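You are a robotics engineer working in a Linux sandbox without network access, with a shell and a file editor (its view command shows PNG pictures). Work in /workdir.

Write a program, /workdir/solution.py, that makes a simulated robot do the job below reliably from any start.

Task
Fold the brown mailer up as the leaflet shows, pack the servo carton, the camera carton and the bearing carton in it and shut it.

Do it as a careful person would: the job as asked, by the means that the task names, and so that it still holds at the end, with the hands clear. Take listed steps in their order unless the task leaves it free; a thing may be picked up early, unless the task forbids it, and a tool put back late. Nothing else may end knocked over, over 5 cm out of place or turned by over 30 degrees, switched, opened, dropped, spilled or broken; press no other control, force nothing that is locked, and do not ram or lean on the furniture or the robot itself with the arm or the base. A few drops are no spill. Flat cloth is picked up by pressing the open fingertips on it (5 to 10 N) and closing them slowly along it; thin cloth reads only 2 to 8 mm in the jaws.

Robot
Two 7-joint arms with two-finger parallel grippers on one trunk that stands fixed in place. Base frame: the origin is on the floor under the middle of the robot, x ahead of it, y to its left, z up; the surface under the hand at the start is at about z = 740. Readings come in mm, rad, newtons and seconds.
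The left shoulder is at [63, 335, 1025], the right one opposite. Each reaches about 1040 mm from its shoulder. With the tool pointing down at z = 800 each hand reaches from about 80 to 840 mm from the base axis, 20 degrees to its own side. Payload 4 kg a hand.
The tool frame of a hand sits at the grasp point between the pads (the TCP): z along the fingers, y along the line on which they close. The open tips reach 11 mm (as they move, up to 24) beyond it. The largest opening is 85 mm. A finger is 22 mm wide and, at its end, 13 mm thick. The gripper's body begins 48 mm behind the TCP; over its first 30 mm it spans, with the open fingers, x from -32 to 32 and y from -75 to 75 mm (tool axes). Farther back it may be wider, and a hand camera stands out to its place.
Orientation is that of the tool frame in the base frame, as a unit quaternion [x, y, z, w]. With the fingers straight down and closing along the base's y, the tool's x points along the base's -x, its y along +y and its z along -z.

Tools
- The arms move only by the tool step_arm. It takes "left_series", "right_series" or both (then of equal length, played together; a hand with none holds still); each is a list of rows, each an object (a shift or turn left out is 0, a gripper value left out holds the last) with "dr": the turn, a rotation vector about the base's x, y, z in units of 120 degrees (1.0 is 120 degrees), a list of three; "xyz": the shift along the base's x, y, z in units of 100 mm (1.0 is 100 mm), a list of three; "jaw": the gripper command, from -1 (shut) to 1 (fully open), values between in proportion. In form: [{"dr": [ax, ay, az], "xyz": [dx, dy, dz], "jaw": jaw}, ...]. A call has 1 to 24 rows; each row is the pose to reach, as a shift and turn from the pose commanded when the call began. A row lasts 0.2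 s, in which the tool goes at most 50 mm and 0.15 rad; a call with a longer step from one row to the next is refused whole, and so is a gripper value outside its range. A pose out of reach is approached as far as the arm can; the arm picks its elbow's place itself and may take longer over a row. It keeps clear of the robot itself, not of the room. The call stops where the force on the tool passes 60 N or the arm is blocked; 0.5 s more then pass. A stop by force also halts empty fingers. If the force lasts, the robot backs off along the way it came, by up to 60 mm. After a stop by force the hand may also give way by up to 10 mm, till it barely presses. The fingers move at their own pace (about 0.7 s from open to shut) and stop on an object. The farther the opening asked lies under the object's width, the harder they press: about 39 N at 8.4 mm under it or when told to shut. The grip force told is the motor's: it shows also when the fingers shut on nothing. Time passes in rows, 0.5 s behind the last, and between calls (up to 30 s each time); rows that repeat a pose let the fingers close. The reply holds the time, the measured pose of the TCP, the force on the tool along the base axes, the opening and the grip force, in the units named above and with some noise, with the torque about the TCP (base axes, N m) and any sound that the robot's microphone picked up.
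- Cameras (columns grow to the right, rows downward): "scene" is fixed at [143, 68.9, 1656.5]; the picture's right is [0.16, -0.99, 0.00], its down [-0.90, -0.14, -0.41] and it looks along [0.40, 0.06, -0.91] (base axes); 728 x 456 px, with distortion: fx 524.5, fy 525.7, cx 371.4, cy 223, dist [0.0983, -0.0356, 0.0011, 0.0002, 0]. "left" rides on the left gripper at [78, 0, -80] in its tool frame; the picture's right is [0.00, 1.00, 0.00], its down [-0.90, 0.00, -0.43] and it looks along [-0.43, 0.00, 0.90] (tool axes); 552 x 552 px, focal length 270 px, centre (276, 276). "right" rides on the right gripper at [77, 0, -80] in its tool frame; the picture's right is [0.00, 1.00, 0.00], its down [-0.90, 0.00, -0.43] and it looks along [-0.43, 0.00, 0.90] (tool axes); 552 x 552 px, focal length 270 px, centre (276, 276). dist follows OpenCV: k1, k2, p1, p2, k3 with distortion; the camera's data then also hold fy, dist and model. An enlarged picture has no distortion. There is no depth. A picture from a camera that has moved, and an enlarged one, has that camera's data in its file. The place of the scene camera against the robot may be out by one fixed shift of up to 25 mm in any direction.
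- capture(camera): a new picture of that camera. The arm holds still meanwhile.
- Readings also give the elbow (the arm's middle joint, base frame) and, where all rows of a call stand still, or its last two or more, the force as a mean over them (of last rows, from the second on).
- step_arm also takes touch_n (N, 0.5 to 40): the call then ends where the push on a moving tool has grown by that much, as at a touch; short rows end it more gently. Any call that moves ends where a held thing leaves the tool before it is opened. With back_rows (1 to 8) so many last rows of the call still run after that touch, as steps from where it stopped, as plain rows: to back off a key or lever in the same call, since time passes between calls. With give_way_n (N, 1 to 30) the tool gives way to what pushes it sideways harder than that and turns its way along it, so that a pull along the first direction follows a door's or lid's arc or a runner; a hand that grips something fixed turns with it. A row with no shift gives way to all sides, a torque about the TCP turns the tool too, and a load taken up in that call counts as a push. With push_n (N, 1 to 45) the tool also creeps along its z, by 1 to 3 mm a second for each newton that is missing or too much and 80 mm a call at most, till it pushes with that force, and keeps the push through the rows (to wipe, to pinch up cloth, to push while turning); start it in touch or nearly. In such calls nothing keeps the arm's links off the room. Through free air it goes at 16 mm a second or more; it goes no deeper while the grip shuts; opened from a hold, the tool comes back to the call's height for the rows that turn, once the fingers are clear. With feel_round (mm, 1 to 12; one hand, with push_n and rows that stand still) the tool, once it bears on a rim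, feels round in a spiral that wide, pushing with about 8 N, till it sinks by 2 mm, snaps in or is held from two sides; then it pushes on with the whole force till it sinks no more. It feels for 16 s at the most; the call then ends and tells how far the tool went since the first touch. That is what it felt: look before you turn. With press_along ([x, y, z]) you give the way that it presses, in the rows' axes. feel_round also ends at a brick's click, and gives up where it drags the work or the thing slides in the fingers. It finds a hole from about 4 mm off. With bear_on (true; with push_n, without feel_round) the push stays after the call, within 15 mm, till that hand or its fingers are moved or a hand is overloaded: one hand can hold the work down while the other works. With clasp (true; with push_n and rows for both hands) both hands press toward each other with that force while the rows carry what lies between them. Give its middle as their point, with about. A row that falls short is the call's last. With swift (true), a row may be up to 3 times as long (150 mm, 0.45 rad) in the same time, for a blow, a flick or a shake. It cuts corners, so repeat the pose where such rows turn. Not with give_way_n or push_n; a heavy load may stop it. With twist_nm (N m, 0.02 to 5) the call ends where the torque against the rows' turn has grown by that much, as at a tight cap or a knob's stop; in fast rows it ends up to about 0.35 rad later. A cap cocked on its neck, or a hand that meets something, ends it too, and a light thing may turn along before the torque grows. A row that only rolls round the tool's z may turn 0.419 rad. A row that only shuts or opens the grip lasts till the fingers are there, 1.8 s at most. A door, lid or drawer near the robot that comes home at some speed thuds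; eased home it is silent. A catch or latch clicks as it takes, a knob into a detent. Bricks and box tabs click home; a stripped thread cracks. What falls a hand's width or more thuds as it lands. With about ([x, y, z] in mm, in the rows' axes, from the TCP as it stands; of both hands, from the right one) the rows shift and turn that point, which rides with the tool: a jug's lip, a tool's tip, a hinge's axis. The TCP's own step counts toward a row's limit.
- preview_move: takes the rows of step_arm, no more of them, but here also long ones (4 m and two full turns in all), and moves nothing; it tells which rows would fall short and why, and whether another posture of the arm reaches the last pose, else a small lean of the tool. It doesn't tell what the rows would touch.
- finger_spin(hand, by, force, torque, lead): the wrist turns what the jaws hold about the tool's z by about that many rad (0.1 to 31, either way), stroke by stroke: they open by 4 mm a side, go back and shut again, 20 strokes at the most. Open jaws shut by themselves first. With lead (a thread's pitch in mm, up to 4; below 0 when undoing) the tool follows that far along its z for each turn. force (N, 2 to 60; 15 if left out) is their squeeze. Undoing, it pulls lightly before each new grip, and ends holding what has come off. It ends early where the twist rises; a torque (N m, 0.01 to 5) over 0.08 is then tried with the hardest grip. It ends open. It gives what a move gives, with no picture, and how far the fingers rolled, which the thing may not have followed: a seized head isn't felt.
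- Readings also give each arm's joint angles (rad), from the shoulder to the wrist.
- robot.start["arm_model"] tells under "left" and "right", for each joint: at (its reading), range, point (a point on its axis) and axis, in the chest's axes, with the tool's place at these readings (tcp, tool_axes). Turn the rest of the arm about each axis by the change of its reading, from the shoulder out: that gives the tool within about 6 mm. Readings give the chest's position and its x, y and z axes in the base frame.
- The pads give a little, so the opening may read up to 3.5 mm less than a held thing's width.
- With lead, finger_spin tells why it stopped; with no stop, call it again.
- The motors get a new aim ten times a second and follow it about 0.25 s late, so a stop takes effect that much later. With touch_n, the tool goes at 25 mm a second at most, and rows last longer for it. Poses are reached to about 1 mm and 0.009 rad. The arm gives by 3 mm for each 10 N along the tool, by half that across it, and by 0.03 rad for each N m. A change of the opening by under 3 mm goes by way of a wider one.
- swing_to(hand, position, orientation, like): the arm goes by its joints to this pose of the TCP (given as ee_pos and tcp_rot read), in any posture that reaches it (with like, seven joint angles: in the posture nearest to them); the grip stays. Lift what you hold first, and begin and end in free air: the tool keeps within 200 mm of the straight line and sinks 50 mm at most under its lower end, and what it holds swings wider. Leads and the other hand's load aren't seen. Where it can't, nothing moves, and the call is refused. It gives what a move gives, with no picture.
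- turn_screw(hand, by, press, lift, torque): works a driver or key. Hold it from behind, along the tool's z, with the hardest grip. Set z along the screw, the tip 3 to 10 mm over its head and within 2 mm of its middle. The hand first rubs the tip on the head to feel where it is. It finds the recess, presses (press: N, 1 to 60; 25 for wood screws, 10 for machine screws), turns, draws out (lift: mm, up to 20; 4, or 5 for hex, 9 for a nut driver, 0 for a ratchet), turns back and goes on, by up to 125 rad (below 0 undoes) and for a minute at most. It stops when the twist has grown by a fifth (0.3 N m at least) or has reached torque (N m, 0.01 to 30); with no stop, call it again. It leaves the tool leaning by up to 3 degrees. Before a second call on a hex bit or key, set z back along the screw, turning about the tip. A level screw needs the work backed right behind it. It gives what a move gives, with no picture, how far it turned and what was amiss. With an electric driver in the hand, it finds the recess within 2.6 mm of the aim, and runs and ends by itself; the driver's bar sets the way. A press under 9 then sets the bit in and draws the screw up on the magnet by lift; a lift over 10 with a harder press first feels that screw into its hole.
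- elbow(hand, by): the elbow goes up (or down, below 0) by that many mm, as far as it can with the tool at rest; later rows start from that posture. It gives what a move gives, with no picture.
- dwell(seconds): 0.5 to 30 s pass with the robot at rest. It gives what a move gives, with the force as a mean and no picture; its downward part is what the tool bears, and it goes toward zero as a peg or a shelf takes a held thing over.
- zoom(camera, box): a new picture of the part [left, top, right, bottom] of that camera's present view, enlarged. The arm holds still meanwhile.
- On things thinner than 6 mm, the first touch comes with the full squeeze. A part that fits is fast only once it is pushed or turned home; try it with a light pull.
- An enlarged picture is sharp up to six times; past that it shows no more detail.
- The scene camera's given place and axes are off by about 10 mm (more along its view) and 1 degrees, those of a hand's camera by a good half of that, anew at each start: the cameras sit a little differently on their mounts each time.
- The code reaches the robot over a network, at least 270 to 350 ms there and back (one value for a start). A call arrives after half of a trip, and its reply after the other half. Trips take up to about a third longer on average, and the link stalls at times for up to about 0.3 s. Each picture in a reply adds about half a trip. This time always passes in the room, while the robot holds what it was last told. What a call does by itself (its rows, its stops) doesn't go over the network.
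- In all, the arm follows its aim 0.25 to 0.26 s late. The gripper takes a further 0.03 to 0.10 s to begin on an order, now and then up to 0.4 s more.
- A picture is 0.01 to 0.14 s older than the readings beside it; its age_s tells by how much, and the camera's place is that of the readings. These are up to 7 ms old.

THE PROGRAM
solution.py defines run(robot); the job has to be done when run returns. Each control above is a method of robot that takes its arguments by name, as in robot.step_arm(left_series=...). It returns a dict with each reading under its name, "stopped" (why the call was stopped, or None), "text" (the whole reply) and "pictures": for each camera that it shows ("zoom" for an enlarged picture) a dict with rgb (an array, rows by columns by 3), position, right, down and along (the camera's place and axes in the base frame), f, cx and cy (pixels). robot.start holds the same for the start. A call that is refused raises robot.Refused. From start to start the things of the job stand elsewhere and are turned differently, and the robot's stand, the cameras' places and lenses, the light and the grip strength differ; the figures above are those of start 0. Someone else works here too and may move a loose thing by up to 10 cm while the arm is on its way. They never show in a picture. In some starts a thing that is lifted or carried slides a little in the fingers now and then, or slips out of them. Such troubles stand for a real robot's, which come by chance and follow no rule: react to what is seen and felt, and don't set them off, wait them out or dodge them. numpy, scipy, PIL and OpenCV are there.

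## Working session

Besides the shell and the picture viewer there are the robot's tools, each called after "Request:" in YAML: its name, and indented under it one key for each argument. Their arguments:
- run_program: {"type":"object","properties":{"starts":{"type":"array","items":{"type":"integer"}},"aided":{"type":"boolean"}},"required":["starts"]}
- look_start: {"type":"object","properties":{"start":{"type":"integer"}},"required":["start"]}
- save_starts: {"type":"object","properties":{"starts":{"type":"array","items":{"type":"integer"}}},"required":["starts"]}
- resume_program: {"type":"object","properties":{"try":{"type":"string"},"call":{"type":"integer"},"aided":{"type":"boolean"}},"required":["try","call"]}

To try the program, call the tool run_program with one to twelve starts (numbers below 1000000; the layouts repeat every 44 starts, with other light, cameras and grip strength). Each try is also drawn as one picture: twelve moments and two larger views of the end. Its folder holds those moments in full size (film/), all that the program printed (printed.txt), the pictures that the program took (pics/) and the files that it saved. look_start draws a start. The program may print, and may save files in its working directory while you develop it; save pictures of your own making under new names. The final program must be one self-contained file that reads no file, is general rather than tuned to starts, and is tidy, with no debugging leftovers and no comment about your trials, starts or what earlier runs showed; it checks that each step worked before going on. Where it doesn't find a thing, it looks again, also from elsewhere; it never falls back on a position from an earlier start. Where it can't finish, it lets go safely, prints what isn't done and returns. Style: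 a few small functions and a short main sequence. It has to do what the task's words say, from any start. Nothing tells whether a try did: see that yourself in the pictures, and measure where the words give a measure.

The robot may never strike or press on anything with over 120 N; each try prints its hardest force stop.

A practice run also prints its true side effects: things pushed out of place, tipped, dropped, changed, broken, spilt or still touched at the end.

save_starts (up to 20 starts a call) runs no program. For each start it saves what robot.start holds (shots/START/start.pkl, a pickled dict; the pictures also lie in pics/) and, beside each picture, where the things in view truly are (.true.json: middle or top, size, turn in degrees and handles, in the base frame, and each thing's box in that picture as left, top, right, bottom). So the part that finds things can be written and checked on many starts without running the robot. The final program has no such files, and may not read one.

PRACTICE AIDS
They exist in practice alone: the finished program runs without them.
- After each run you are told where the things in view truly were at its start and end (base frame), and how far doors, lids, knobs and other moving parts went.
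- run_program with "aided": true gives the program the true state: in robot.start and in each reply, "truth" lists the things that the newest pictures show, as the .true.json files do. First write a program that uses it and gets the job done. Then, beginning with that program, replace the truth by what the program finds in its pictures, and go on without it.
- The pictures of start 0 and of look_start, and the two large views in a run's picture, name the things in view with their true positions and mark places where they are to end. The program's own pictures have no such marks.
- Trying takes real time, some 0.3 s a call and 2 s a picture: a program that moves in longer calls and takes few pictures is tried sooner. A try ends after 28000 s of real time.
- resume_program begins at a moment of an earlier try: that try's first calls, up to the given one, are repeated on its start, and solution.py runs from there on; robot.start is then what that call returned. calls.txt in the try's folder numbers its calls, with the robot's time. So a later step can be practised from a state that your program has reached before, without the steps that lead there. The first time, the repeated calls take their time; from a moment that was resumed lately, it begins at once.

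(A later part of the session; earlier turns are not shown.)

View /workdir/dev/s.png

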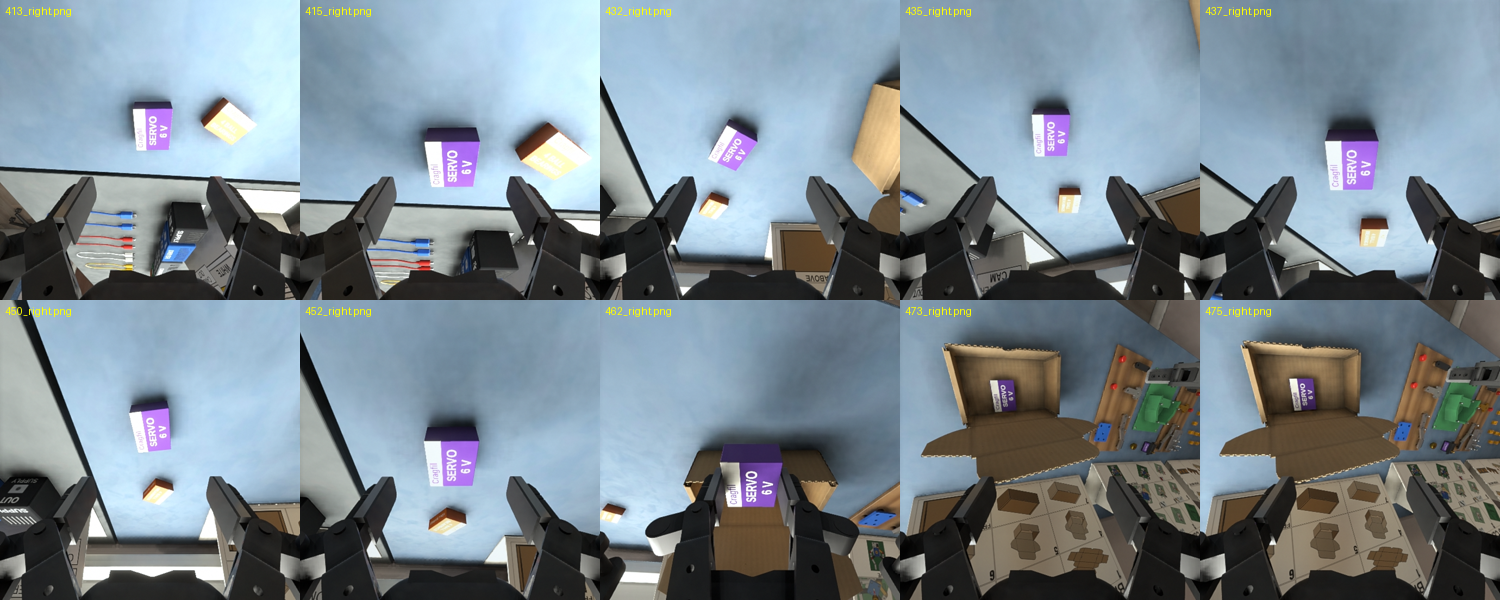

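View /workdir/dev/leaf.png

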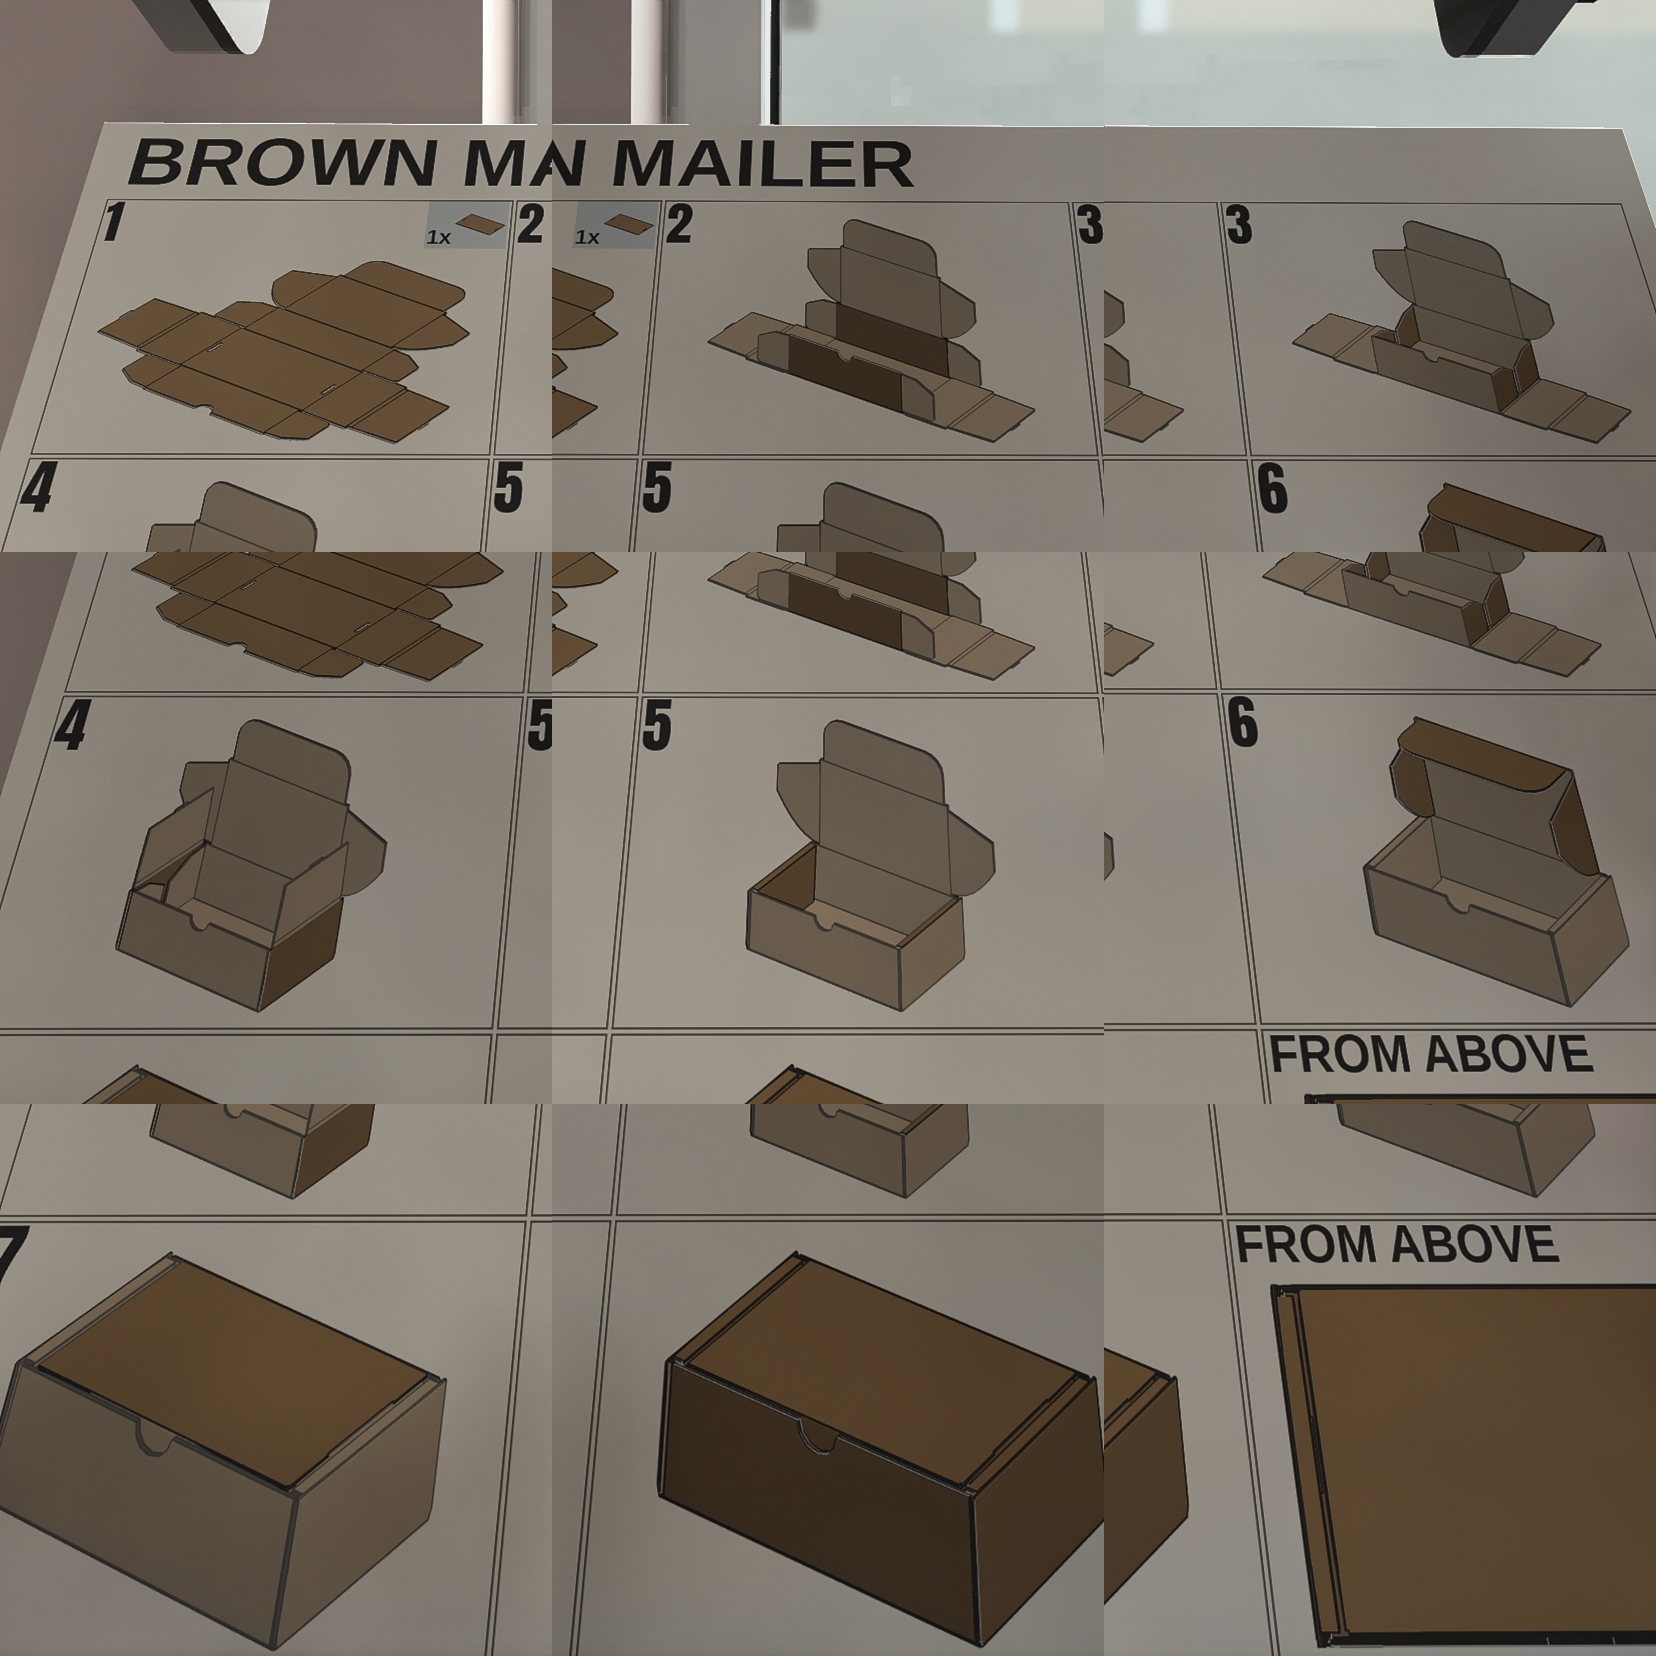

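Request:
run_program:
  starts: [704,706,708,710,712,714,716,718,720,722,726,728]

```text
start 704: the program ran to its end; ended at 1305 s after 617 calls; force stops 0; side effects: none; picture: runs/083_start704/film.png
truly, at the start (base frame, mm): brown mailer middle [421.0, 215.0, 741.0], turned -74.0 degrees; servo carton middle [624.0, -18.0, 750.0], turned 59.0 degrees; brown mailer inside top [425.0, 217.0, 742.0], turned -74.0 degrees; camera carton middle [632.0, -144.0, 748.0], turned -15.0 degrees; bearing carton middle [488.0, -89.0, 748.0], turned -54.0 degrees; brown mailer left back ear middle [468.0, 340.0, 741.0], turned to 0.0 degrees (shut 90.0, open 0.0); brown mailer left lid wing middle [549.0, 356.0, 741.0], turned to 0.0 degrees (shut 90.0, open 0.0); brown mailer back wall middle [499.0, 238.0, 741.0], turned to -0.0 degrees (shut 90.0, open 0.0); brown mailer left outer wall middle [388.0, 328.0, 741.0], turned to -0.0 degrees (shut 90.0, open 0.0); brown mailer left wall top middle [379.0, 360.0, 741.0], turned to -0.0 degrees (shut 90.0, open 0.0); brown mailer lid middle [576.0, 261.0, 741.0], turned to -0.0 degrees (shut 90.0, open 0.0); brown mailer left inner wall middle [370.0, 391.0, 741.0], turned to -0.0 degrees (shut 90.0, open 0.0); brown mailer left front ear middle [314.0, 295.0, 741.0], turned to -0.0 degrees (shut 90.0, open 0.0); brown mailer tuck flap middle [650.0, 282.0, 741.0], turned to -0.0 degrees (shut 90.0, open 0.0); pin cap middle [460.0, 518.0, 752.0], turned 90.0 degrees; pin cap middle [395.0, 518.0, 752.0], turned 90.0 degrees
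truly, at the end (base frame, mm): brown mailer middle [499.0, 195.0, 741.0], turned -82.0 degrees; pin cap middle [395.0, 518.0, 752.0], turned 90.0 degrees; pin cap middle [460.0, 518.0, 752.0], turned 90.0 degrees; claw link middle [395.0, 595.0, 757.0], turned -90.0 degrees; gear arm middle [460.0, 595.0, 757.0], turned -90.0 degrees; brown mailer left wall top middle [488.0, 278.0, 802.0], turned to 83.5 degrees (shut 90.0, open 0.0); parts board middle [510.0, 570.0, 747.0], turned -90.0 degrees; brown mailer left front ear middle [460.0, 274.0, 770.0], turned to 89.4 degrees (shut 90.0, open 0.0); brown mailer right wall top middle [511.0, 111.0, 802.0], turned to 84.0 degrees (shut 90.0, open 0.0); brown mailer left outer wall middle [488.0, 281.0, 772.0], turned to 89.6 degrees (shut 90.0, open 0.0); brown mailer left lid wing middle [491.0, 271.0, 778.0], turned to 91.8 degrees (shut 90.0, open 0.0); brown mailer left inner wall middle [489.0, 275.0, 773.0], turned to 95.8 degrees (shut 90.0, open 0.0); brown mailer right front ear middle [482.0, 107.0, 770.0], turned to 89.5 degrees (shut 90.0, open 0.0); gear cover middle [588.0, 528.0, 756.0], turned -90.0 degrees; brown mailer right outer wall middle [511.0, 108.0, 772.0], turned to 89.6 degrees (shut 90.0, open 0.0); brown mailer right inner wall middle [510.0, 114.0, 773.0], turned to 95.3 degrees (shut 90.0, open 0.0)
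truly, parts that move: brown mailer left back ear turns from 90 (shut) to 0 (open) degrees: 0 at the start, -1 to 152.2 on the way, 90.9 at the end; brown mailer left lid wing turns from 90 (shut) to 0 (open) degrees: 0 at the start, 0 to 165.6 on the way, 91.8 at the end; brown mailer back wall turns from 90 (shut) to 0 (open) degrees: -0 at the start, -0.1 to 92.3 on the way, 90.4 at the end; brown mailer left outer wall turns from 90 (shut) to 0 (open) degrees: -0 at the start, -0.1 to 90.5 on the way, 89.6 at the end; brown mailer left wall top turns from 90 (shut) to 0 (open) degrees: -0 at the start, -3.4 to 84.9 on the way, 83.5 at the end; brown mailer lid turns from 90 (shut) to 0 (open) degrees: -0 at the start, -1.1 to 91.9 on the way, 91.8 at the end; brown mailer left inner wall turns from 90 (shut) to 0 (open) degrees: -0 at the start, -0 to 127 on the way, 95.8 at the end; brown mailer left front ear turns from 90 (shut) to 0 (open) degrees: -0 at the start, -12.4 to 147.5 on the way, 89.4 at the end
make_room: the servo carton is not in the fingers
The mailer is folded, packed and shut.

start 706: the program ran to its end; ended at 1305 s after 604 calls; force stops 0; side effects: none; picture: runs/083_start706/film.png
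truly, at the start (base frame, mm): brown mailer middle [415.0, 163.0, 741.0], turned -108.0 degrees; servo carton middle [644.0, -120.0, 750.0], turned 96.0 degrees; brown mailer inside top [419.0, 162.0, 742.0], turned -108.0 degrees; camera carton middle [384.0, -97.0, 748.0], turned 70.0 degrees; bearing carton middle [513.0, -91.0, 748.0], turned -13.0 degrees; blue plug middle [529.0, -335.0, 745.0], turned -90.0 degrees; brown mailer left outer wall middle [452.0, 275.0, 741.0], turned to -0.0 degrees (shut 90.0, open 0.0); brown mailer left wall top middle [462.0, 306.0, 741.0], turned to -0.0 degrees (shut 90.0, open 0.0); brown mailer left back ear middle [524.0, 239.0, 741.0], turned to 0.0 degrees (shut 90.0, open 0.0); brown mailer left inner wall middle [472.0, 337.0, 741.0], turned to -0.0 degrees (shut 90.0, open 0.0); blue lead middle [421.0, -365.0, 742.0]; blue plug middle [529.0, -395.0, 745.0], turned -90.0 degrees; brown mailer left front ear middle [372.0, 290.0, 741.0], turned to -0.0 degrees (shut 90.0, open 0.0); brown mailer back wall middle [492.0, 138.0, 741.0], turned to -0.0 degrees (shut 90.0, open 0.0); brown mailer left lid wing middle [600.0, 207.0, 741.0], turned to 0.0 degrees (shut 90.0, open 0.0); brown mailer front wall middle [338.0, 189.0, 741.0], turned to 0.0 degrees (shut 90.0, open 0.0)
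truly, at the end (base frame, mm): brown mailer middle [469.0, 139.0, 741.0], turned -79.0 degrees; pin cap middle [345.0, 468.0, 752.0], turned 90.0 degrees; pin cap middle [410.0, 468.0, 752.0], turned 90.0 degrees; claw link middle [345.0, 545.0, 757.0], turned -90.0 degrees; gear arm middle [410.0, 545.0, 757.0], turned -90.0 degrees; brown mailer right wall top middle [485.0, 56.0, 802.0], turned to 88.2 degrees (shut 90.0, open 0.0); parts board middle [460.0, 520.0, 747.0], turned -90.0 degrees; brown mailer right front ear middle [456.0, 51.0, 770.0], turned to 89.4 degrees (shut 90.0, open 0.0); brown mailer right lid wing middle [484.0, 63.0, 777.0], turned to 89.0 degrees (shut 90.0, open 0.0); brown mailer right outer wall middle [485.0, 53.0, 772.0], turned to 89.5 degrees (shut 90.0, open 0.0); brown mailer right inner wall middle [484.0, 59.0, 772.0], turned to 91.1 degrees (shut 90.0, open 0.0); gear cover middle [538.0, 478.0, 756.0], turned -90.0 degrees; right claw finger middle [532.0, 562.0, 764.0], turned -90.0 degrees; brown mailer lid middle [469.0, 139.0, 800.0], turned to 91.1 degrees (shut 90.0, open 0.0); brown mailer left wall top middle [454.0, 222.0, 802.0], turned to 86.3 degrees (shut 90.0, open 0.0); brown mailer front wall middle [418.0, 129.0, 771.0], turned to 89.3 degrees (shut 90.0, open 0.0)
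truly, parts that move: brown mailer left outer wall turns from 90 (shut) to 0 (open) degrees: -0 at the start, -0.1 to 90.5 on the way, 89.6 at the end; brown mailer left wall top turns from 90 (shut) to 0 (open) degrees: -0 at the start, -3.2 to 89 on the way, 86.3 at the end; brown mailer left back ear turns from 90 (shut) to 0 (open) degrees: 0 at the start, -0.9 to 147.1 on the way, 91.2 at the end; brown mailer left inner wall turns from 90 (shut) to 0 (open) degrees: -0 at the start, -0 to 127.8 on the way, 93 at the end; brown mailer left front ear turns from 90 (shut) to 0 (open) degrees: -0 at the start, -6.6 to 148.7 on the way, 89.4 at the end; brown mailer back wall turns from 90 (shut) to 0 (open) degrees: -0 at the start, -0.1 to 92.4 on the way, 91.1 at the end; brown mailer left lid wing turns from 90 (shut) to 0 (open) degrees: 0 at the start, 0 to 167.4 on the way, 90.7 at the end; brown mailer front wall turns from 90 (shut) to 0 (open) degrees: 0 at the start, 0 to 141.5 on the way, 89.3 at the end
The mailer is folded, packed and shut.

start 708: the program ran to its end; ended at 1361 s after 621 calls; force stops 0; side effects: none; picture: runs/083_start708/film.png
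truly, at the start (base frame, mm): brown mailer middle [341.0, 227.0, 741.0], turned -120.0 degrees; servo carton middle [385.0, -72.0, 750.0], turned 44.0 degrees; brown mailer inside top [344.0, 225.0, 742.0], turned -120.0 degrees; camera carton middle [481.0, -74.0, 748.0], turned 68.0 degrees; bearing carton middle [609.0, -19.0, 748.0], turned -126.0 degrees; brown mailer right lid wing middle [431.0, 60.0, 741.0], turned to 0.0 degrees (shut 90.0, open 0.0); brown mailer right back ear middle [356.0, 95.0, 741.0], turned to 0.0 degrees (shut 90.0, open 0.0); brown mailer left back ear middle [464.0, 279.0, 741.0], turned to 0.0 degrees (shut 90.0, open 0.0); brown mailer left lid wing middle [531.0, 232.0, 741.0], turned to 0.0 degrees (shut 90.0, open 0.0); brown mailer right inner wall middle [249.0, 69.0, 741.0], turned to -0.0 degrees (shut 90.0, open 0.0); brown mailer right wall top middle [265.0, 97.0, 741.0], turned to -0.0 degrees (shut 90.0, open 0.0); brown mailer left outer wall middle [400.0, 329.0, 741.0], turned to -0.0 degrees (shut 90.0, open 0.0); brown mailer back wall middle [411.0, 186.0, 741.0], turned to -0.0 degrees (shut 90.0, open 0.0); brown mailer left wall top middle [417.0, 357.0, 741.0], turned to -0.0 degrees (shut 90.0, open 0.0); brown mailer right outer wall middle [282.0, 126.0, 741.0], turned to -0.0 degrees (shut 90.0, open 0.0); brown mailer lid middle [480.0, 146.0, 741.0], turned to -0.0 degrees (shut 90.0, open 0.0)
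truly, at the end (base frame, mm): brown mailer middle [479.0, 146.0, 741.0], turned -78.0 degrees; pin cap middle [360.0, 518.0, 752.0], turned 90.0 degrees; gear cover middle [488.0, 528.0, 756.0], turned -90.0 degrees; parts board middle [410.0, 570.0, 747.0], turned -90.0 degrees; brown mailer right wall top middle [497.0, 64.0, 802.0], turned to 86.9 degrees (shut 90.0, open 0.0); brown mailer right front ear middle [468.0, 58.0, 770.0], turned to 89.4 degrees (shut 90.0, open 0.0); brown mailer right lid wing middle [495.0, 71.0, 780.0], turned to 90.7 degrees (shut 90.0, open 0.0); brown mailer right outer wall middle [497.0, 61.0, 772.0], turned to 89.6 degrees (shut 90.0, open 0.0); brown mailer right inner wall middle [496.0, 67.0, 773.0], turned to 92.4 degrees (shut 90.0, open 0.0); brown mailer left wall top middle [462.0, 229.0, 802.0], turned to 86.0 degrees (shut 90.0, open 0.0); brown mailer tuck flap middle [431.0, 136.0, 775.0], turned to 90.7 degrees (shut 90.0, open 0.0); brown mailer lid middle [480.0, 146.0, 802.0], turned to 88.9 degrees (shut 90.0, open 0.0); brown mailer front wall middle [429.0, 136.0, 771.0], turned to 89.5 degrees (shut 90.0, open 0.0); blue plug middle [479.0, -285.0, 745.0], turned -90.0 degrees; blue lead middle [371.0, -315.0, 742.0]; brown mailer left outer wall middle [461.0, 232.0, 772.0], turned to 89.6 degrees (shut 90.0, open 0.0)
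truly, parts that move: brown mailer right lid wing turns from 90 (shut) to 0 (open) degrees: 0 at the start, 0 to 164.5 on the way, 90.7 at the end; brown mailer right back ear turns from 90 (shut) to 0 (open) degrees: 0 at the start, -8.5 to 149.3 on the way, 89.5 at the end; brown mailer left back ear turns from 90 (shut) to 0 (open) degrees: 0 at the start, -1 to 150.7 on the way, 89.5 at the end; brown mailer left lid wing turns from 90 (shut) to 0 (open) degrees: 0 at the start, 0 to 164.9 on the way, 90.9 at the end; brown mailer right inner wall turns from 90 (shut) to 0 (open) degrees: -0 at the start, -0 to 127.4 on the way, 92.4 at the end; brown mailer right wall top turns from 90 (shut) to 0 (open) degrees: -0 at the start, -3 to 90.3 on the way, 86.9 at the end; brown mailer left outer wall turns from 90 (shut) to 0 (open) degrees: -0 at the start, -0 to 90.6 on the way, 89.6 at the end; brown mailer back wall turns from 90 (shut) to 0 (open) degrees: -0 at the start, -0.1 to 92.4 on the way, 90.9 at the end
The mailer is folded, packed and shut.

start 710: the program ran to its end; ended at 1355 s after 622 calls; force stops 0; side effects: none; picture: runs/083_start710/film.png
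truly, at the start (base frame, mm): brown mailer middle [476.0, 219.0, 741.0], turned -91.0 degrees; servo carton middle [699.0, -88.0, 750.0], turned 88.0 degrees; brown mailer inside top [480.0, 219.0, 742.0], turned -91.0 degrees; camera carton middle [507.0, -50.0, 748.0], turned -112.0 degrees; bearing carton middle [627.0, 29.0, 748.0], turned -56.0 degrees; brown mailer left wall top middle [480.0, 369.0, 741.0], turned to -0.0 degrees (shut 90.0, open 0.0); brown mailer left outer wall middle [479.0, 336.0, 741.0], turned to -0.0 degrees (shut 90.0, open 0.0); brown mailer left inner wall middle [481.0, 401.0, 741.0], turned to -0.0 degrees (shut 90.0, open 0.0); brown mailer left back ear middle [559.0, 323.0, 741.0], turned to 0.0 degrees (shut 90.0, open 0.0); brown mailer left front ear middle [399.0, 327.0, 741.0], turned to -0.0 degrees (shut 90.0, open 0.0); brown mailer left lid wing middle [641.0, 314.0, 741.0], turned to 0.0 degrees (shut 90.0, open 0.0); brown mailer back wall middle [558.0, 217.0, 741.0], turned to -0.0 degrees (shut 90.0, open 0.0); brown mailer right inner wall middle [472.0, 36.0, 741.0], turned to -0.0 degrees (shut 90.0, open 0.0); brown mailer front wall middle [395.0, 221.0, 741.0], turned to 0.0 degrees (shut 90.0, open 0.0); pin cap middle [510.0, 568.0, 752.0], turned 90.0 degrees; blue plug middle [628.0, -235.0, 745.0], turned -90.0 degrees
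truly, at the end (base frame, mm): brown mailer middle [497.0, 195.0, 741.0], turned -81.0 degrees; pin cap middle [445.0, 568.0, 752.0], turned 90.0 degrees; brown mailer left wall top middle [483.0, 278.0, 802.0], turned to 82.6 degrees (shut 90.0, open 0.0); pin cap middle [510.0, 568.0, 752.0], turned 90.0 degrees; brown mailer left front ear middle [455.0, 274.0, 770.0], turned to 89.4 degrees (shut 90.0, open 0.0); brown mailer left outer wall middle [483.0, 281.0, 772.0], turned to 89.6 degrees (shut 90.0, open 0.0); brown mailer right wall top middle [510.0, 111.0, 802.0], turned to 85.4 degrees (shut 90.0, open 0.0); brown mailer left lid wing middle [486.0, 271.0, 778.0], turned to 92.0 degrees (shut 90.0, open 0.0); brown mailer left inner wall middle [484.0, 275.0, 773.0], turned to 96.6 degrees (shut 90.0, open 0.0); brown mailer right front ear middle [482.0, 107.0, 770.0], turned to 89.4 degrees (shut 90.0, open 0.0); gear arm middle [510.0, 645.0, 757.0], turned -90.0 degrees; brown mailer right outer wall middle [511.0, 109.0, 772.0], turned to 89.6 degrees (shut 90.0, open 0.0); brown mailer right lid wing middle [510.0, 120.0, 778.0], turned to 92.3 degrees (shut 90.0, open 0.0); brown mailer right inner wall middle [510.0, 115.0, 773.0], turned to 93.9 degrees (shut 90.0, open 0.0); blue lead middle [521.0, -265.0, 742.0]; parts board middle [560.0, 620.0, 747.0], turned -90.0 degrees
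truly, parts that move: brown mailer left wall top turns from 90 (shut) to 0 (open) degrees: -0 at the start, -2.9 to 86.7 on the way, 82.6 at the end; brown mailer left outer wall turns from 90 (shut) to 0 (open) degrees: -0 at the start, -0 to 90.6 on the way, 89.6 at the end; brown mailer left inner wall turns from 90 (shut) to 0 (open) degrees: -0 at the start, -0 to 126 on the way, 96.6 at the end; brown mailer left back ear turns from 90 (shut) to 0 (open) degrees: 0 at the start, -1 to 150.5 on the way, 91.1 at the end; brown mailer left front ear turns from 90 (shut) to 0 (open) degrees: -0 at the start, -10.1 to 148.6 on the way, 89.4 at the end; brown mailer left lid wing turns from 90 (shut) to 0 (open) degrees: 0 at the start, 0 to 167 on the way, 92 at the end; brown mailer back wall turns from 90 (shut) to 0 (open) degrees: -0 at the start, -0 to 92.4 on the way, 90.5 at the end; brown mailer right inner wall turns from 90 (shut) to 0 (open) degrees: -0 at the start, -0 to 126.7 on the way, 93.9 at the end
The mailer is folded, packed and shut.

start 712: the program ran to its end; ended at 1367 s after 655 calls; force stops 0; side effects: none; picture: runs/083_start712/film.png
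truly, at the start (base frame, mm): brown mailer middle [328.0, 199.0, 741.0], turned -113.0 degrees; servo carton middle [623.0, -79.0, 750.0], turned 13.0 degrees; brown mailer inside top [331.0, 197.0, 742.0], turned -113.0 degrees; camera carton middle [506.0, -87.0, 748.0], turned -2.0 degrees; bearing carton middle [594.0, -5.0, 748.0], turned 97.0 degrees; blue plug middle [478.0, -285.0, 745.0], turned -90.0 degrees; brown mailer left wall top middle [386.0, 338.0, 741.0], turned to -0.0 degrees (shut 90.0, open 0.0); brown mailer left inner wall middle [399.0, 367.0, 741.0], turned to -0.0 degrees (shut 90.0, open 0.0); brown mailer left outer wall middle [373.0, 307.0, 741.0], turned to -0.0 degrees (shut 90.0, open 0.0); brown mailer left back ear middle [443.0, 266.0, 741.0], turned to 0.0 degrees (shut 90.0, open 0.0); blue plug middle [478.0, -345.0, 745.0], turned -90.0 degrees; brown mailer left lid wing middle [516.0, 228.0, 741.0], turned to 0.0 degrees (shut 90.0, open 0.0); brown mailer left front ear middle [295.0, 328.0, 741.0], turned to -0.0 degrees (shut 90.0, open 0.0); blue lead middle [371.0, -315.0, 742.0]; brown mailer back wall middle [403.0, 167.0, 741.0], turned to -0.0 degrees (shut 90.0, open 0.0); brown mailer right lid wing middle [439.0, 44.0, 741.0], turned to 0.0 degrees (shut 90.0, open 0.0)
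truly, at the end (base frame, mm): brown mailer middle [479.0, 148.0, 741.0], turned -82.0 degrees; pin cap middle [360.0, 518.0, 752.0], turned 90.0 degrees; pin cap middle [295.0, 518.0, 752.0], turned 90.0 degrees; gear arm middle [360.0, 595.0, 757.0], turned -90.0 degrees; brown mailer right wall top middle [491.0, 64.0, 802.0], turned to 84.0 degrees (shut 90.0, open 0.0); gear cover middle [488.0, 528.0, 756.0], turned -90.0 degrees; parts board middle [410.0, 570.0, 747.0], turned -90.0 degrees; claw link middle [295.0, 595.0, 757.0], turned -90.0 degrees; brown mailer right front ear middle [462.0, 60.0, 770.0], turned to 89.4 degrees (shut 90.0, open 0.0); brown mailer right outer wall middle [491.0, 61.0, 772.0], turned to 89.6 degrees (shut 90.0, open 0.0); right claw finger middle [482.0, 612.0, 764.0], turned -90.0 degrees; brown mailer right lid wing middle [491.0, 72.0, 778.0], turned to 91.4 degrees (shut 90.0, open 0.0); brown mailer right inner wall middle [490.0, 67.0, 773.0], turned to 95.3 degrees (shut 90.0, open 0.0); brown mailer left wall top middle [468.0, 232.0, 802.0], turned to 86.6 degrees (shut 90.0, open 0.0); brown mailer lid middle [480.0, 148.0, 800.0], turned to 91.3 degrees (shut 90.0, open 0.0); blue plug middle [478.0, -285.0, 745.0], turned -90.0 degrees
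truly, parts that move: brown mailer left wall top turns from 90 (shut) to 0 (open) degrees: -0 at the start, -3.4 to 87.2 on the way, 86.6 at the end; brown mailer left inner wall turns from 90 (shut) to 0 (open) degrees: -0 at the start, -0 to 126.3 on the way, 92.7 at the end; brown mailer left outer wall turns from 90 (shut) to 0 (open) degrees: -0 at the start, -0 to 90.6 on the way, 89.6 at the end; brown mailer left back ear turns from 90 (shut) to 0 (open) degrees: 0 at the start, -1 to 150.5 on the way, 89.4 at the end; brown mailer left lid wing turns from 90 (shut) to 0 (open) degrees: 0 at the start, 0 to 163.7 on the way, 89.1 at the end; brown mailer left front ear turns from 90 (shut) to 0 (open) degrees: -0 at the start, -7.6 to 146.5 on the way, 89.4 at the end; brown mailer back wall turns from 90 (shut) to 0 (open) degrees: -0 at the start, -0.1 to 92.4 on the way, 90.9 at the end; brown mailer right lid wing turns from 90 (shut) to 0 (open) degrees: 0 at the start, 0 to 165.8 on the way, 91.4 at the end
put_in: the bearing carton is not in the fingers
The mailer is folded, packed and shut.

start 714: the program ran to its end; ended at 1371 s after 633 calls; force stops 0; side effects: none; picture: runs/083_start714/film.png
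truly, at the start (base frame, mm): brown mailer middle [310.0, 168.0, 741.0], turned -88.0 degrees; servo carton middle [544.0, 12.0, 750.0], turned 102.0 degrees; brown mailer inside top [314.0, 169.0, 742.0], turned -88.0 degrees; camera carton middle [411.0, -66.0, 748.0], turned -138.0 degrees; bearing carton middle [492.0, -67.0, 748.0], turned 83.0 degrees; blue plug middle [478.0, -285.0, 745.0], turned -90.0 degrees; brown mailer left lid wing middle [468.0, 275.0, 741.0], turned to 0.0 degrees (shut 90.0, open 0.0); gear cover middle [488.0, 528.0, 756.0], turned -90.0 degrees; brown mailer left back ear middle [385.0, 278.0, 741.0], turned to 0.0 degrees (shut 90.0, open 0.0); blue plug middle [478.0, -345.0, 745.0], turned -90.0 degrees; pin cap middle [360.0, 518.0, 752.0], turned 90.0 degrees; blue lead middle [371.0, -315.0, 742.0]; brown mailer left inner wall middle [302.0, 351.0, 741.0], turned to -0.0 degrees (shut 90.0, open 0.0); brown mailer tuck flap middle [548.0, 178.0, 741.0], turned to -0.0 degrees (shut 90.0, open 0.0); brown mailer lid middle [471.0, 175.0, 741.0], turned to -0.0 degrees (shut 90.0, open 0.0); brown mailer left wall top middle [303.0, 319.0, 741.0], turned to -0.0 degrees (shut 90.0, open 0.0)
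truly, at the end (base frame, mm): brown mailer middle [499.0, 189.0, 741.0], turned -83.0 degrees; pin cap middle [360.0, 518.0, 752.0], turned 90.0 degrees; pin cap middle [295.0, 518.0, 752.0], turned 90.0 degrees; gear arm middle [360.0, 595.0, 757.0], turned -90.0 degrees; gear cover middle [488.0, 528.0, 756.0], turned -90.0 degrees; parts board middle [410.0, 570.0, 747.0], turned -90.0 degrees; claw link middle [295.0, 595.0, 757.0], turned -90.0 degrees; right claw finger middle [482.0, 612.0, 764.0], turned -90.0 degrees; brown mailer left wall top middle [488.0, 273.0, 802.0], turned to 87.2 degrees (shut 90.0, open 0.0); brown mailer right wall top middle [509.0, 105.0, 802.0], turned to 85.3 degrees (shut 90.0, open 0.0); brown mailer left front ear middle [459.0, 269.0, 770.0], turned to 89.4 degrees (shut 90.0, open 0.0); brown mailer left outer wall middle [488.0, 276.0, 772.0], turned to 89.6 degrees (shut 90.0, open 0.0); brown mailer right front ear middle [480.0, 102.0, 770.0], turned to 89.4 degrees (shut 90.0, open 0.0); brown mailer left inner wall middle [488.0, 270.0, 773.0], turned to 92.1 degrees (shut 90.0, open 0.0); blue plug middle [478.0, -285.0, 745.0], turned -90.0 degrees; brown mailer right outer wall middle [510.0, 103.0, 772.0], turned to 89.6 degrees (shut 90.0, open 0.0)
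truly, parts that move: brown mailer left lid wing turns from 90 (shut) to 0 (open) degrees: 0 at the start, 0 to 162.6 on the way, 89.5 at the end; brown mailer left back ear turns from 90 (shut) to 0 (open) degrees: 0 at the start, -1 to 146.9 on the way, 89.4 at the end; brown mailer left inner wall turns from 90 (shut) to 0 (open) degrees: -0 at the start, -0 to 126.6 on the way, 92.1 at the end; brown mailer tuck flap turns from 90 (shut) to 0 (open) degrees: -0 at the start, -35.4 to 113.3 on the way, 88.5 at the end; brown mailer lid turns from 90 (shut) to 0 (open) degrees: -0 at the start, -0.3 to 91.3 on the way, 91 at the end; brown mailer left wall top turns from 90 (shut) to 0 (open) degrees: -0 at the start, -3.6 to 88.1 on the way, 87.2 at the end; brown mailer right inner wall turns from 90 (shut) to 0 (open) degrees: -0 at the start, -0 to 126.7 on the way, 94 at the end; brown mailer right wall top turns from 90 (shut) to 0 (open) degrees: -0 at the start, -3.2 to 89.6 on the way, 85.3 at the end
The mailer is folded, packed and shut.

start 716: the program ran to its end; ended at 1326 s after 623 calls; force stops 0; side effects: none; picture: runs/083_start716/film.png
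truly, at the start (base frame, mm): brown mailer middle [393.0, 94.0, 741.0], turned -91.0 degrees; servo carton middle [287.0, -80.0, 750.0], turned 57.0 degrees; brown mailer inside top [397.0, 94.0, 742.0], turned -91.0 degrees; camera carton middle [632.0, -47.0, 748.0], turned 150.0 degrees; bearing carton middle [492.0, -105.0, 748.0], turned -174.0 degrees; brown mailer left back ear middle [476.0, 199.0, 741.0], turned to 0.0 degrees (shut 90.0, open 0.0); brown mailer left lid wing middle [558.0, 190.0, 741.0], turned to 0.0 degrees (shut 90.0, open 0.0); blue plug middle [478.0, -285.0, 745.0], turned -90.0 degrees; brown mailer left outer wall middle [396.0, 212.0, 741.0], turned to -0.0 degrees (shut 90.0, open 0.0); brown mailer left wall top middle [397.0, 245.0, 741.0], turned to -0.0 degrees (shut 90.0, open 0.0); brown mailer back wall middle [475.0, 92.0, 741.0], turned to -0.0 degrees (shut 90.0, open 0.0); brown mailer lid middle [555.0, 91.0, 741.0], turned to -0.0 degrees (shut 90.0, open 0.0); brown mailer left inner wall middle [397.0, 277.0, 741.0], turned to -0.0 degrees (shut 90.0, open 0.0); blue plug middle [478.0, -345.0, 745.0], turned -90.0 degrees; blue lead middle [371.0, -315.0, 742.0]; brown mailer tuck flap middle [632.0, 89.0, 741.0], turned to -0.0 degrees (shut 90.0, open 0.0)
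truly, at the end (base frame, mm): brown mailer middle [497.0, 195.0, 741.0], turned -82.0 degrees; pin cap middle [360.0, 518.0, 752.0], turned 90.0 degrees; pin cap middle [295.0, 518.0, 752.0], turned 90.0 degrees; gear arm middle [360.0, 595.0, 757.0], turned -90.0 degrees; gear cover middle [488.0, 528.0, 756.0], turned -90.0 degrees; parts board middle [410.0, 570.0, 747.0], turned -90.0 degrees; claw link middle [295.0, 595.0, 757.0], turned -90.0 degrees; brown mailer left wall top middle [486.0, 278.0, 802.0], turned to 86.7 degrees (shut 90.0, open 0.0); right claw finger middle [482.0, 612.0, 764.0], turned -90.0 degrees; brown mailer left front ear middle [457.0, 274.0, 770.0], turned to 89.4 degrees (shut 90.0, open 0.0); brown mailer right wall top middle [508.0, 111.0, 802.0], turned to 88.1 degrees (shut 90.0, open 0.0); brown mailer left outer wall middle [486.0, 281.0, 772.0], turned to 89.6 degrees (shut 90.0, open 0.0); brown mailer left inner wall middle [487.0, 275.0, 773.0], turned to 92.6 degrees (shut 90.0, open 0.0); brown mailer right front ear middle [479.0, 107.0, 770.0], turned to 89.4 degrees (shut 90.0, open 0.0); blue plug middle [478.0, -285.0, 745.0], turned -90.0 degrees; blue lead middle [371.0, -315.0, 742.0]
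truly, parts that move: brown mailer left back ear turns from 90 (shut) to 0 (open) degrees: 0 at the start, -0.9 to 148.6 on the way, 90.1 at the end; brown mailer left lid wing turns from 90 (shut) to 0 (open) degrees: 0 at the start, 0 to 162.8 on the way, 89.4 at the end; brown mailer left outer wall turns from 90 (shut) to 0 (open) degrees: -0 at the start, -0.1 to 90.5 on the way, 89.6 at the end; brown mailer left wall top turns from 90 (shut) to 0 (open) degrees: -0 at the start, -2.9 to 87.8 on the way, 86.7 at the end; brown mailer back wall turns from 90 (shut) to 0 (open) degrees: -0 at the start, -0.1 to 92.4 on the way, 91 at the end; brown mailer lid turns from 90 (shut) to 0 (open) degrees: -0 at the start, -0.1 to 90.9 on the way, 90.8 at the end; brown mailer left inner wall turns from 90 (shut) to 0 (open) degrees: -0 at the start, -0 to 126.7 on the way, 92.6 at the end; brown mailer tuck flap turns from 90 (shut) to 0 (open) degrees: -0 at the start, -36.2 to 115 on the way, 88.8 at the end
The mailer is folded, packed and shut.

start 718: the program ran to its end; ended at 1356 s after 627 calls; force stops 0; side effects: none; picture: runs/083_start718/film.png
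truly, at the start (base frame, mm): brown mailer middle [423.0, 299.0, 741.0], turned -109.0 degrees; servo carton middle [405.0, -16.0, 750.0], turned -57.0 degrees; brown mailer inside top [427.0, 298.0, 742.0], turned -109.0 degrees; camera carton middle [483.0, -92.0, 748.0], turned 90.0 degrees; bearing carton middle [542.0, -15.0, 748.0], turned 90.0 degrees; brown mailer left back ear middle [534.0, 373.0, 741.0], turned to 0.0 degrees (shut 90.0, open 0.0); brown mailer left outer wall middle [462.0, 410.0, 741.0], turned to -0.0 degrees (shut 90.0, open 0.0); brown mailer left wall top middle [473.0, 441.0, 741.0], turned to -0.0 degrees (shut 90.0, open 0.0); brown mailer left inner wall middle [484.0, 472.0, 741.0], turned to -0.0 degrees (shut 90.0, open 0.0); brown mailer back wall middle [500.0, 272.0, 741.0], turned to -0.0 degrees (shut 90.0, open 0.0); brown mailer left front ear middle [383.0, 426.0, 741.0], turned to -0.0 degrees (shut 90.0, open 0.0); brown mailer left lid wing middle [609.0, 339.0, 741.0], turned to 0.0 degrees (shut 90.0, open 0.0); brown mailer lid middle [576.0, 246.0, 741.0], turned to -0.0 degrees (shut 90.0, open 0.0); brown mailer front wall middle [347.0, 326.0, 741.0], turned to 0.0 degrees (shut 90.0, open 0.0); gear cover middle [538.0, 578.0, 756.0], turned -90.0 degrees; pin cap middle [410.0, 568.0, 752.0], turned 90.0 degrees
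truly, at the end (base frame, mm): brown mailer middle [499.0, 192.0, 741.0], turned -83.0 degrees; pin cap middle [345.0, 568.0, 752.0], turned 90.0 degrees; brown mailer left wall top middle [488.0, 276.0, 802.0], turned to 84.6 degrees (shut 90.0, open 0.0); claw link middle [345.0, 645.0, 757.0], turned -90.0 degrees; gear arm middle [410.0, 645.0, 757.0], turned -90.0 degrees; blue lead middle [421.0, -265.0, 742.0]; parts board middle [460.0, 620.0, 747.0], turned -90.0 degrees; brown mailer right wall top middle [509.0, 108.0, 802.0], turned to 86.0 degrees (shut 90.0, open 0.0); gear cover middle [538.0, 578.0, 756.0], turned -90.0 degrees; brown mailer left front ear middle [460.0, 272.0, 770.0], turned to 89.5 degrees (shut 90.0, open 0.0); brown mailer left outer wall middle [488.0, 278.0, 772.0], turned to 89.6 degrees (shut 90.0, open 0.0); brown mailer left lid wing middle [491.0, 269.0, 779.0], turned to 89.4 degrees (shut 90.0, open 0.0); brown mailer left inner wall middle [488.0, 272.0, 773.0], turned to 94.7 degrees (shut 90.0, open 0.0); brown mailer right front ear middle [481.0, 104.0, 770.0], turned to 89.5 degrees (shut 90.0, open 0.0); blue plug middle [528.0, -235.0, 745.0], turned -90.0 degrees; brown mailer right outer wall middle [510.0, 105.0, 772.0], turned to 89.6 degrees (shut 90.0, open 0.0)
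truly, parts that move: brown mailer left back ear turns from 90 (shut) to 0 (open) degrees: 0 at the start, -1 to 147.2 on the way, 89.5 at the end; brown mailer left outer wall turns from 90 (shut) to 0 (open) degrees: -0 at the start, -0.1 to 90.5 on the way, 89.6 at the end; brown mailer left wall top turns from 90 (shut) to 0 (open) degrees: -0 at the start, -3.2 to 88.2 on the way, 84.6 at the end; brown mailer left inner wall turns from 90 (shut) to 0 (open) degrees: -0 at the start, -0 to 128.5 on the way, 94.7 at the end; brown mailer back wall turns from 90 (shut) to 0 (open) degrees: -0 at the start, -0.1 to 92.4 on the way, 89.3 at the end; brown mailer left front ear turns from 90 (shut) to 0 (open) degrees: -0 at the start, -6.6 to 156.7 on the way, 89.5 at the end; brown mailer left lid wing turns from 90 (shut) to 0 (open) degrees: 0 at the start, 0 to 162.5 on the way, 89.4 at the end; brown mailer lid turns from 90 (shut) to 0 (open) degrees: -0 at the start, -0 to 91.4 on the way, 91.3 at the end
The mailer is folded, packed and shut.

start 720: the program ran to its end; ended at 1321 s after 597 calls; force stops 0; side effects: none; picture: runs/083_start720/film.png
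truly, at the start (base frame, mm): brown mailer middle [404.0, 81.0, 741.0], turned -103.0 degrees; servo carton middle [379.0, -197.0, 750.0], turned -92.0 degrees; brown mailer inside top [408.0, 80.0, 742.0], turned -103.0 degrees; camera carton middle [460.0, -168.0, 748.0], turned 91.0 degrees; bearing carton middle [558.0, -230.0, 748.0], turned -104.0 degrees; blue plug middle [528.0, -435.0, 745.0], turned -90.0 degrees; blue plug middle [528.0, -495.0, 745.0], turned -90.0 degrees; blue lead middle [421.0, -465.0, 742.0]; red plug middle [529.0, -574.0, 746.0], turned -90.0 degrees; brown mailer left outer wall middle [431.0, 195.0, 741.0], turned to -0.0 degrees (shut 90.0, open 0.0); brown mailer left back ear middle [507.0, 166.0, 741.0], turned to 0.0 degrees (shut 90.0, open 0.0); brown mailer back wall middle [483.0, 62.0, 741.0], turned to -0.0 degrees (shut 90.0, open 0.0); brown mailer left wall top middle [439.0, 227.0, 741.0], turned to -0.0 degrees (shut 90.0, open 0.0); brown mailer left front ear middle [351.0, 203.0, 741.0], turned to -0.0 degrees (shut 90.0, open 0.0); brown mailer front wall middle [325.0, 100.0, 741.0], turned to 0.0 degrees (shut 90.0, open 0.0); brown mailer left inner wall middle [447.0, 259.0, 741.0], turned to -0.0 degrees (shut 90.0, open 0.0)
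truly, at the end (base frame, mm): brown mailer middle [474.0, 103.0, 741.0], turned -77.0 degrees; claw link middle [345.0, 445.0, 757.0], turned -90.0 degrees; gear arm middle [410.0, 445.0, 757.0], turned -90.0 degrees; brown mailer right wall top middle [493.0, 21.0, 802.0], turned to 87.0 degrees (shut 90.0, open 0.0); pin cap middle [345.0, 368.0, 752.0], turned 90.0 degrees; brown mailer right front ear middle [465.0, 14.0, 770.0], turned to 89.4 degrees (shut 90.0, open 0.0); pin cap middle [410.0, 368.0, 752.0], turned 90.0 degrees; parts board middle [460.0, 420.0, 747.0], turned -90.0 degrees; brown mailer right lid wing middle [492.0, 28.0, 778.0], turned to 90.7 degrees (shut 90.0, open 0.0); brown mailer right outer wall middle [494.0, 18.0, 772.0], turned to 89.6 degrees (shut 90.0, open 0.0); brown mailer right inner wall middle [493.0, 24.0, 773.0], turned to 92.3 degrees (shut 90.0, open 0.0); right claw finger middle [532.0, 462.0, 764.0], turned -90.0 degrees; brown mailer lid middle [475.0, 103.0, 801.0], turned to 90.2 degrees (shut 90.0, open 0.0); brown mailer tuck flap middle [427.0, 92.0, 772.0], turned to 89.4 degrees (shut 90.0, open 0.0); brown mailer front wall middle [424.0, 91.0, 771.0], turned to 89.2 degrees (shut 90.0, open 0.0); gear cover middle [538.0, 378.0, 756.0], turned -90.0 degrees
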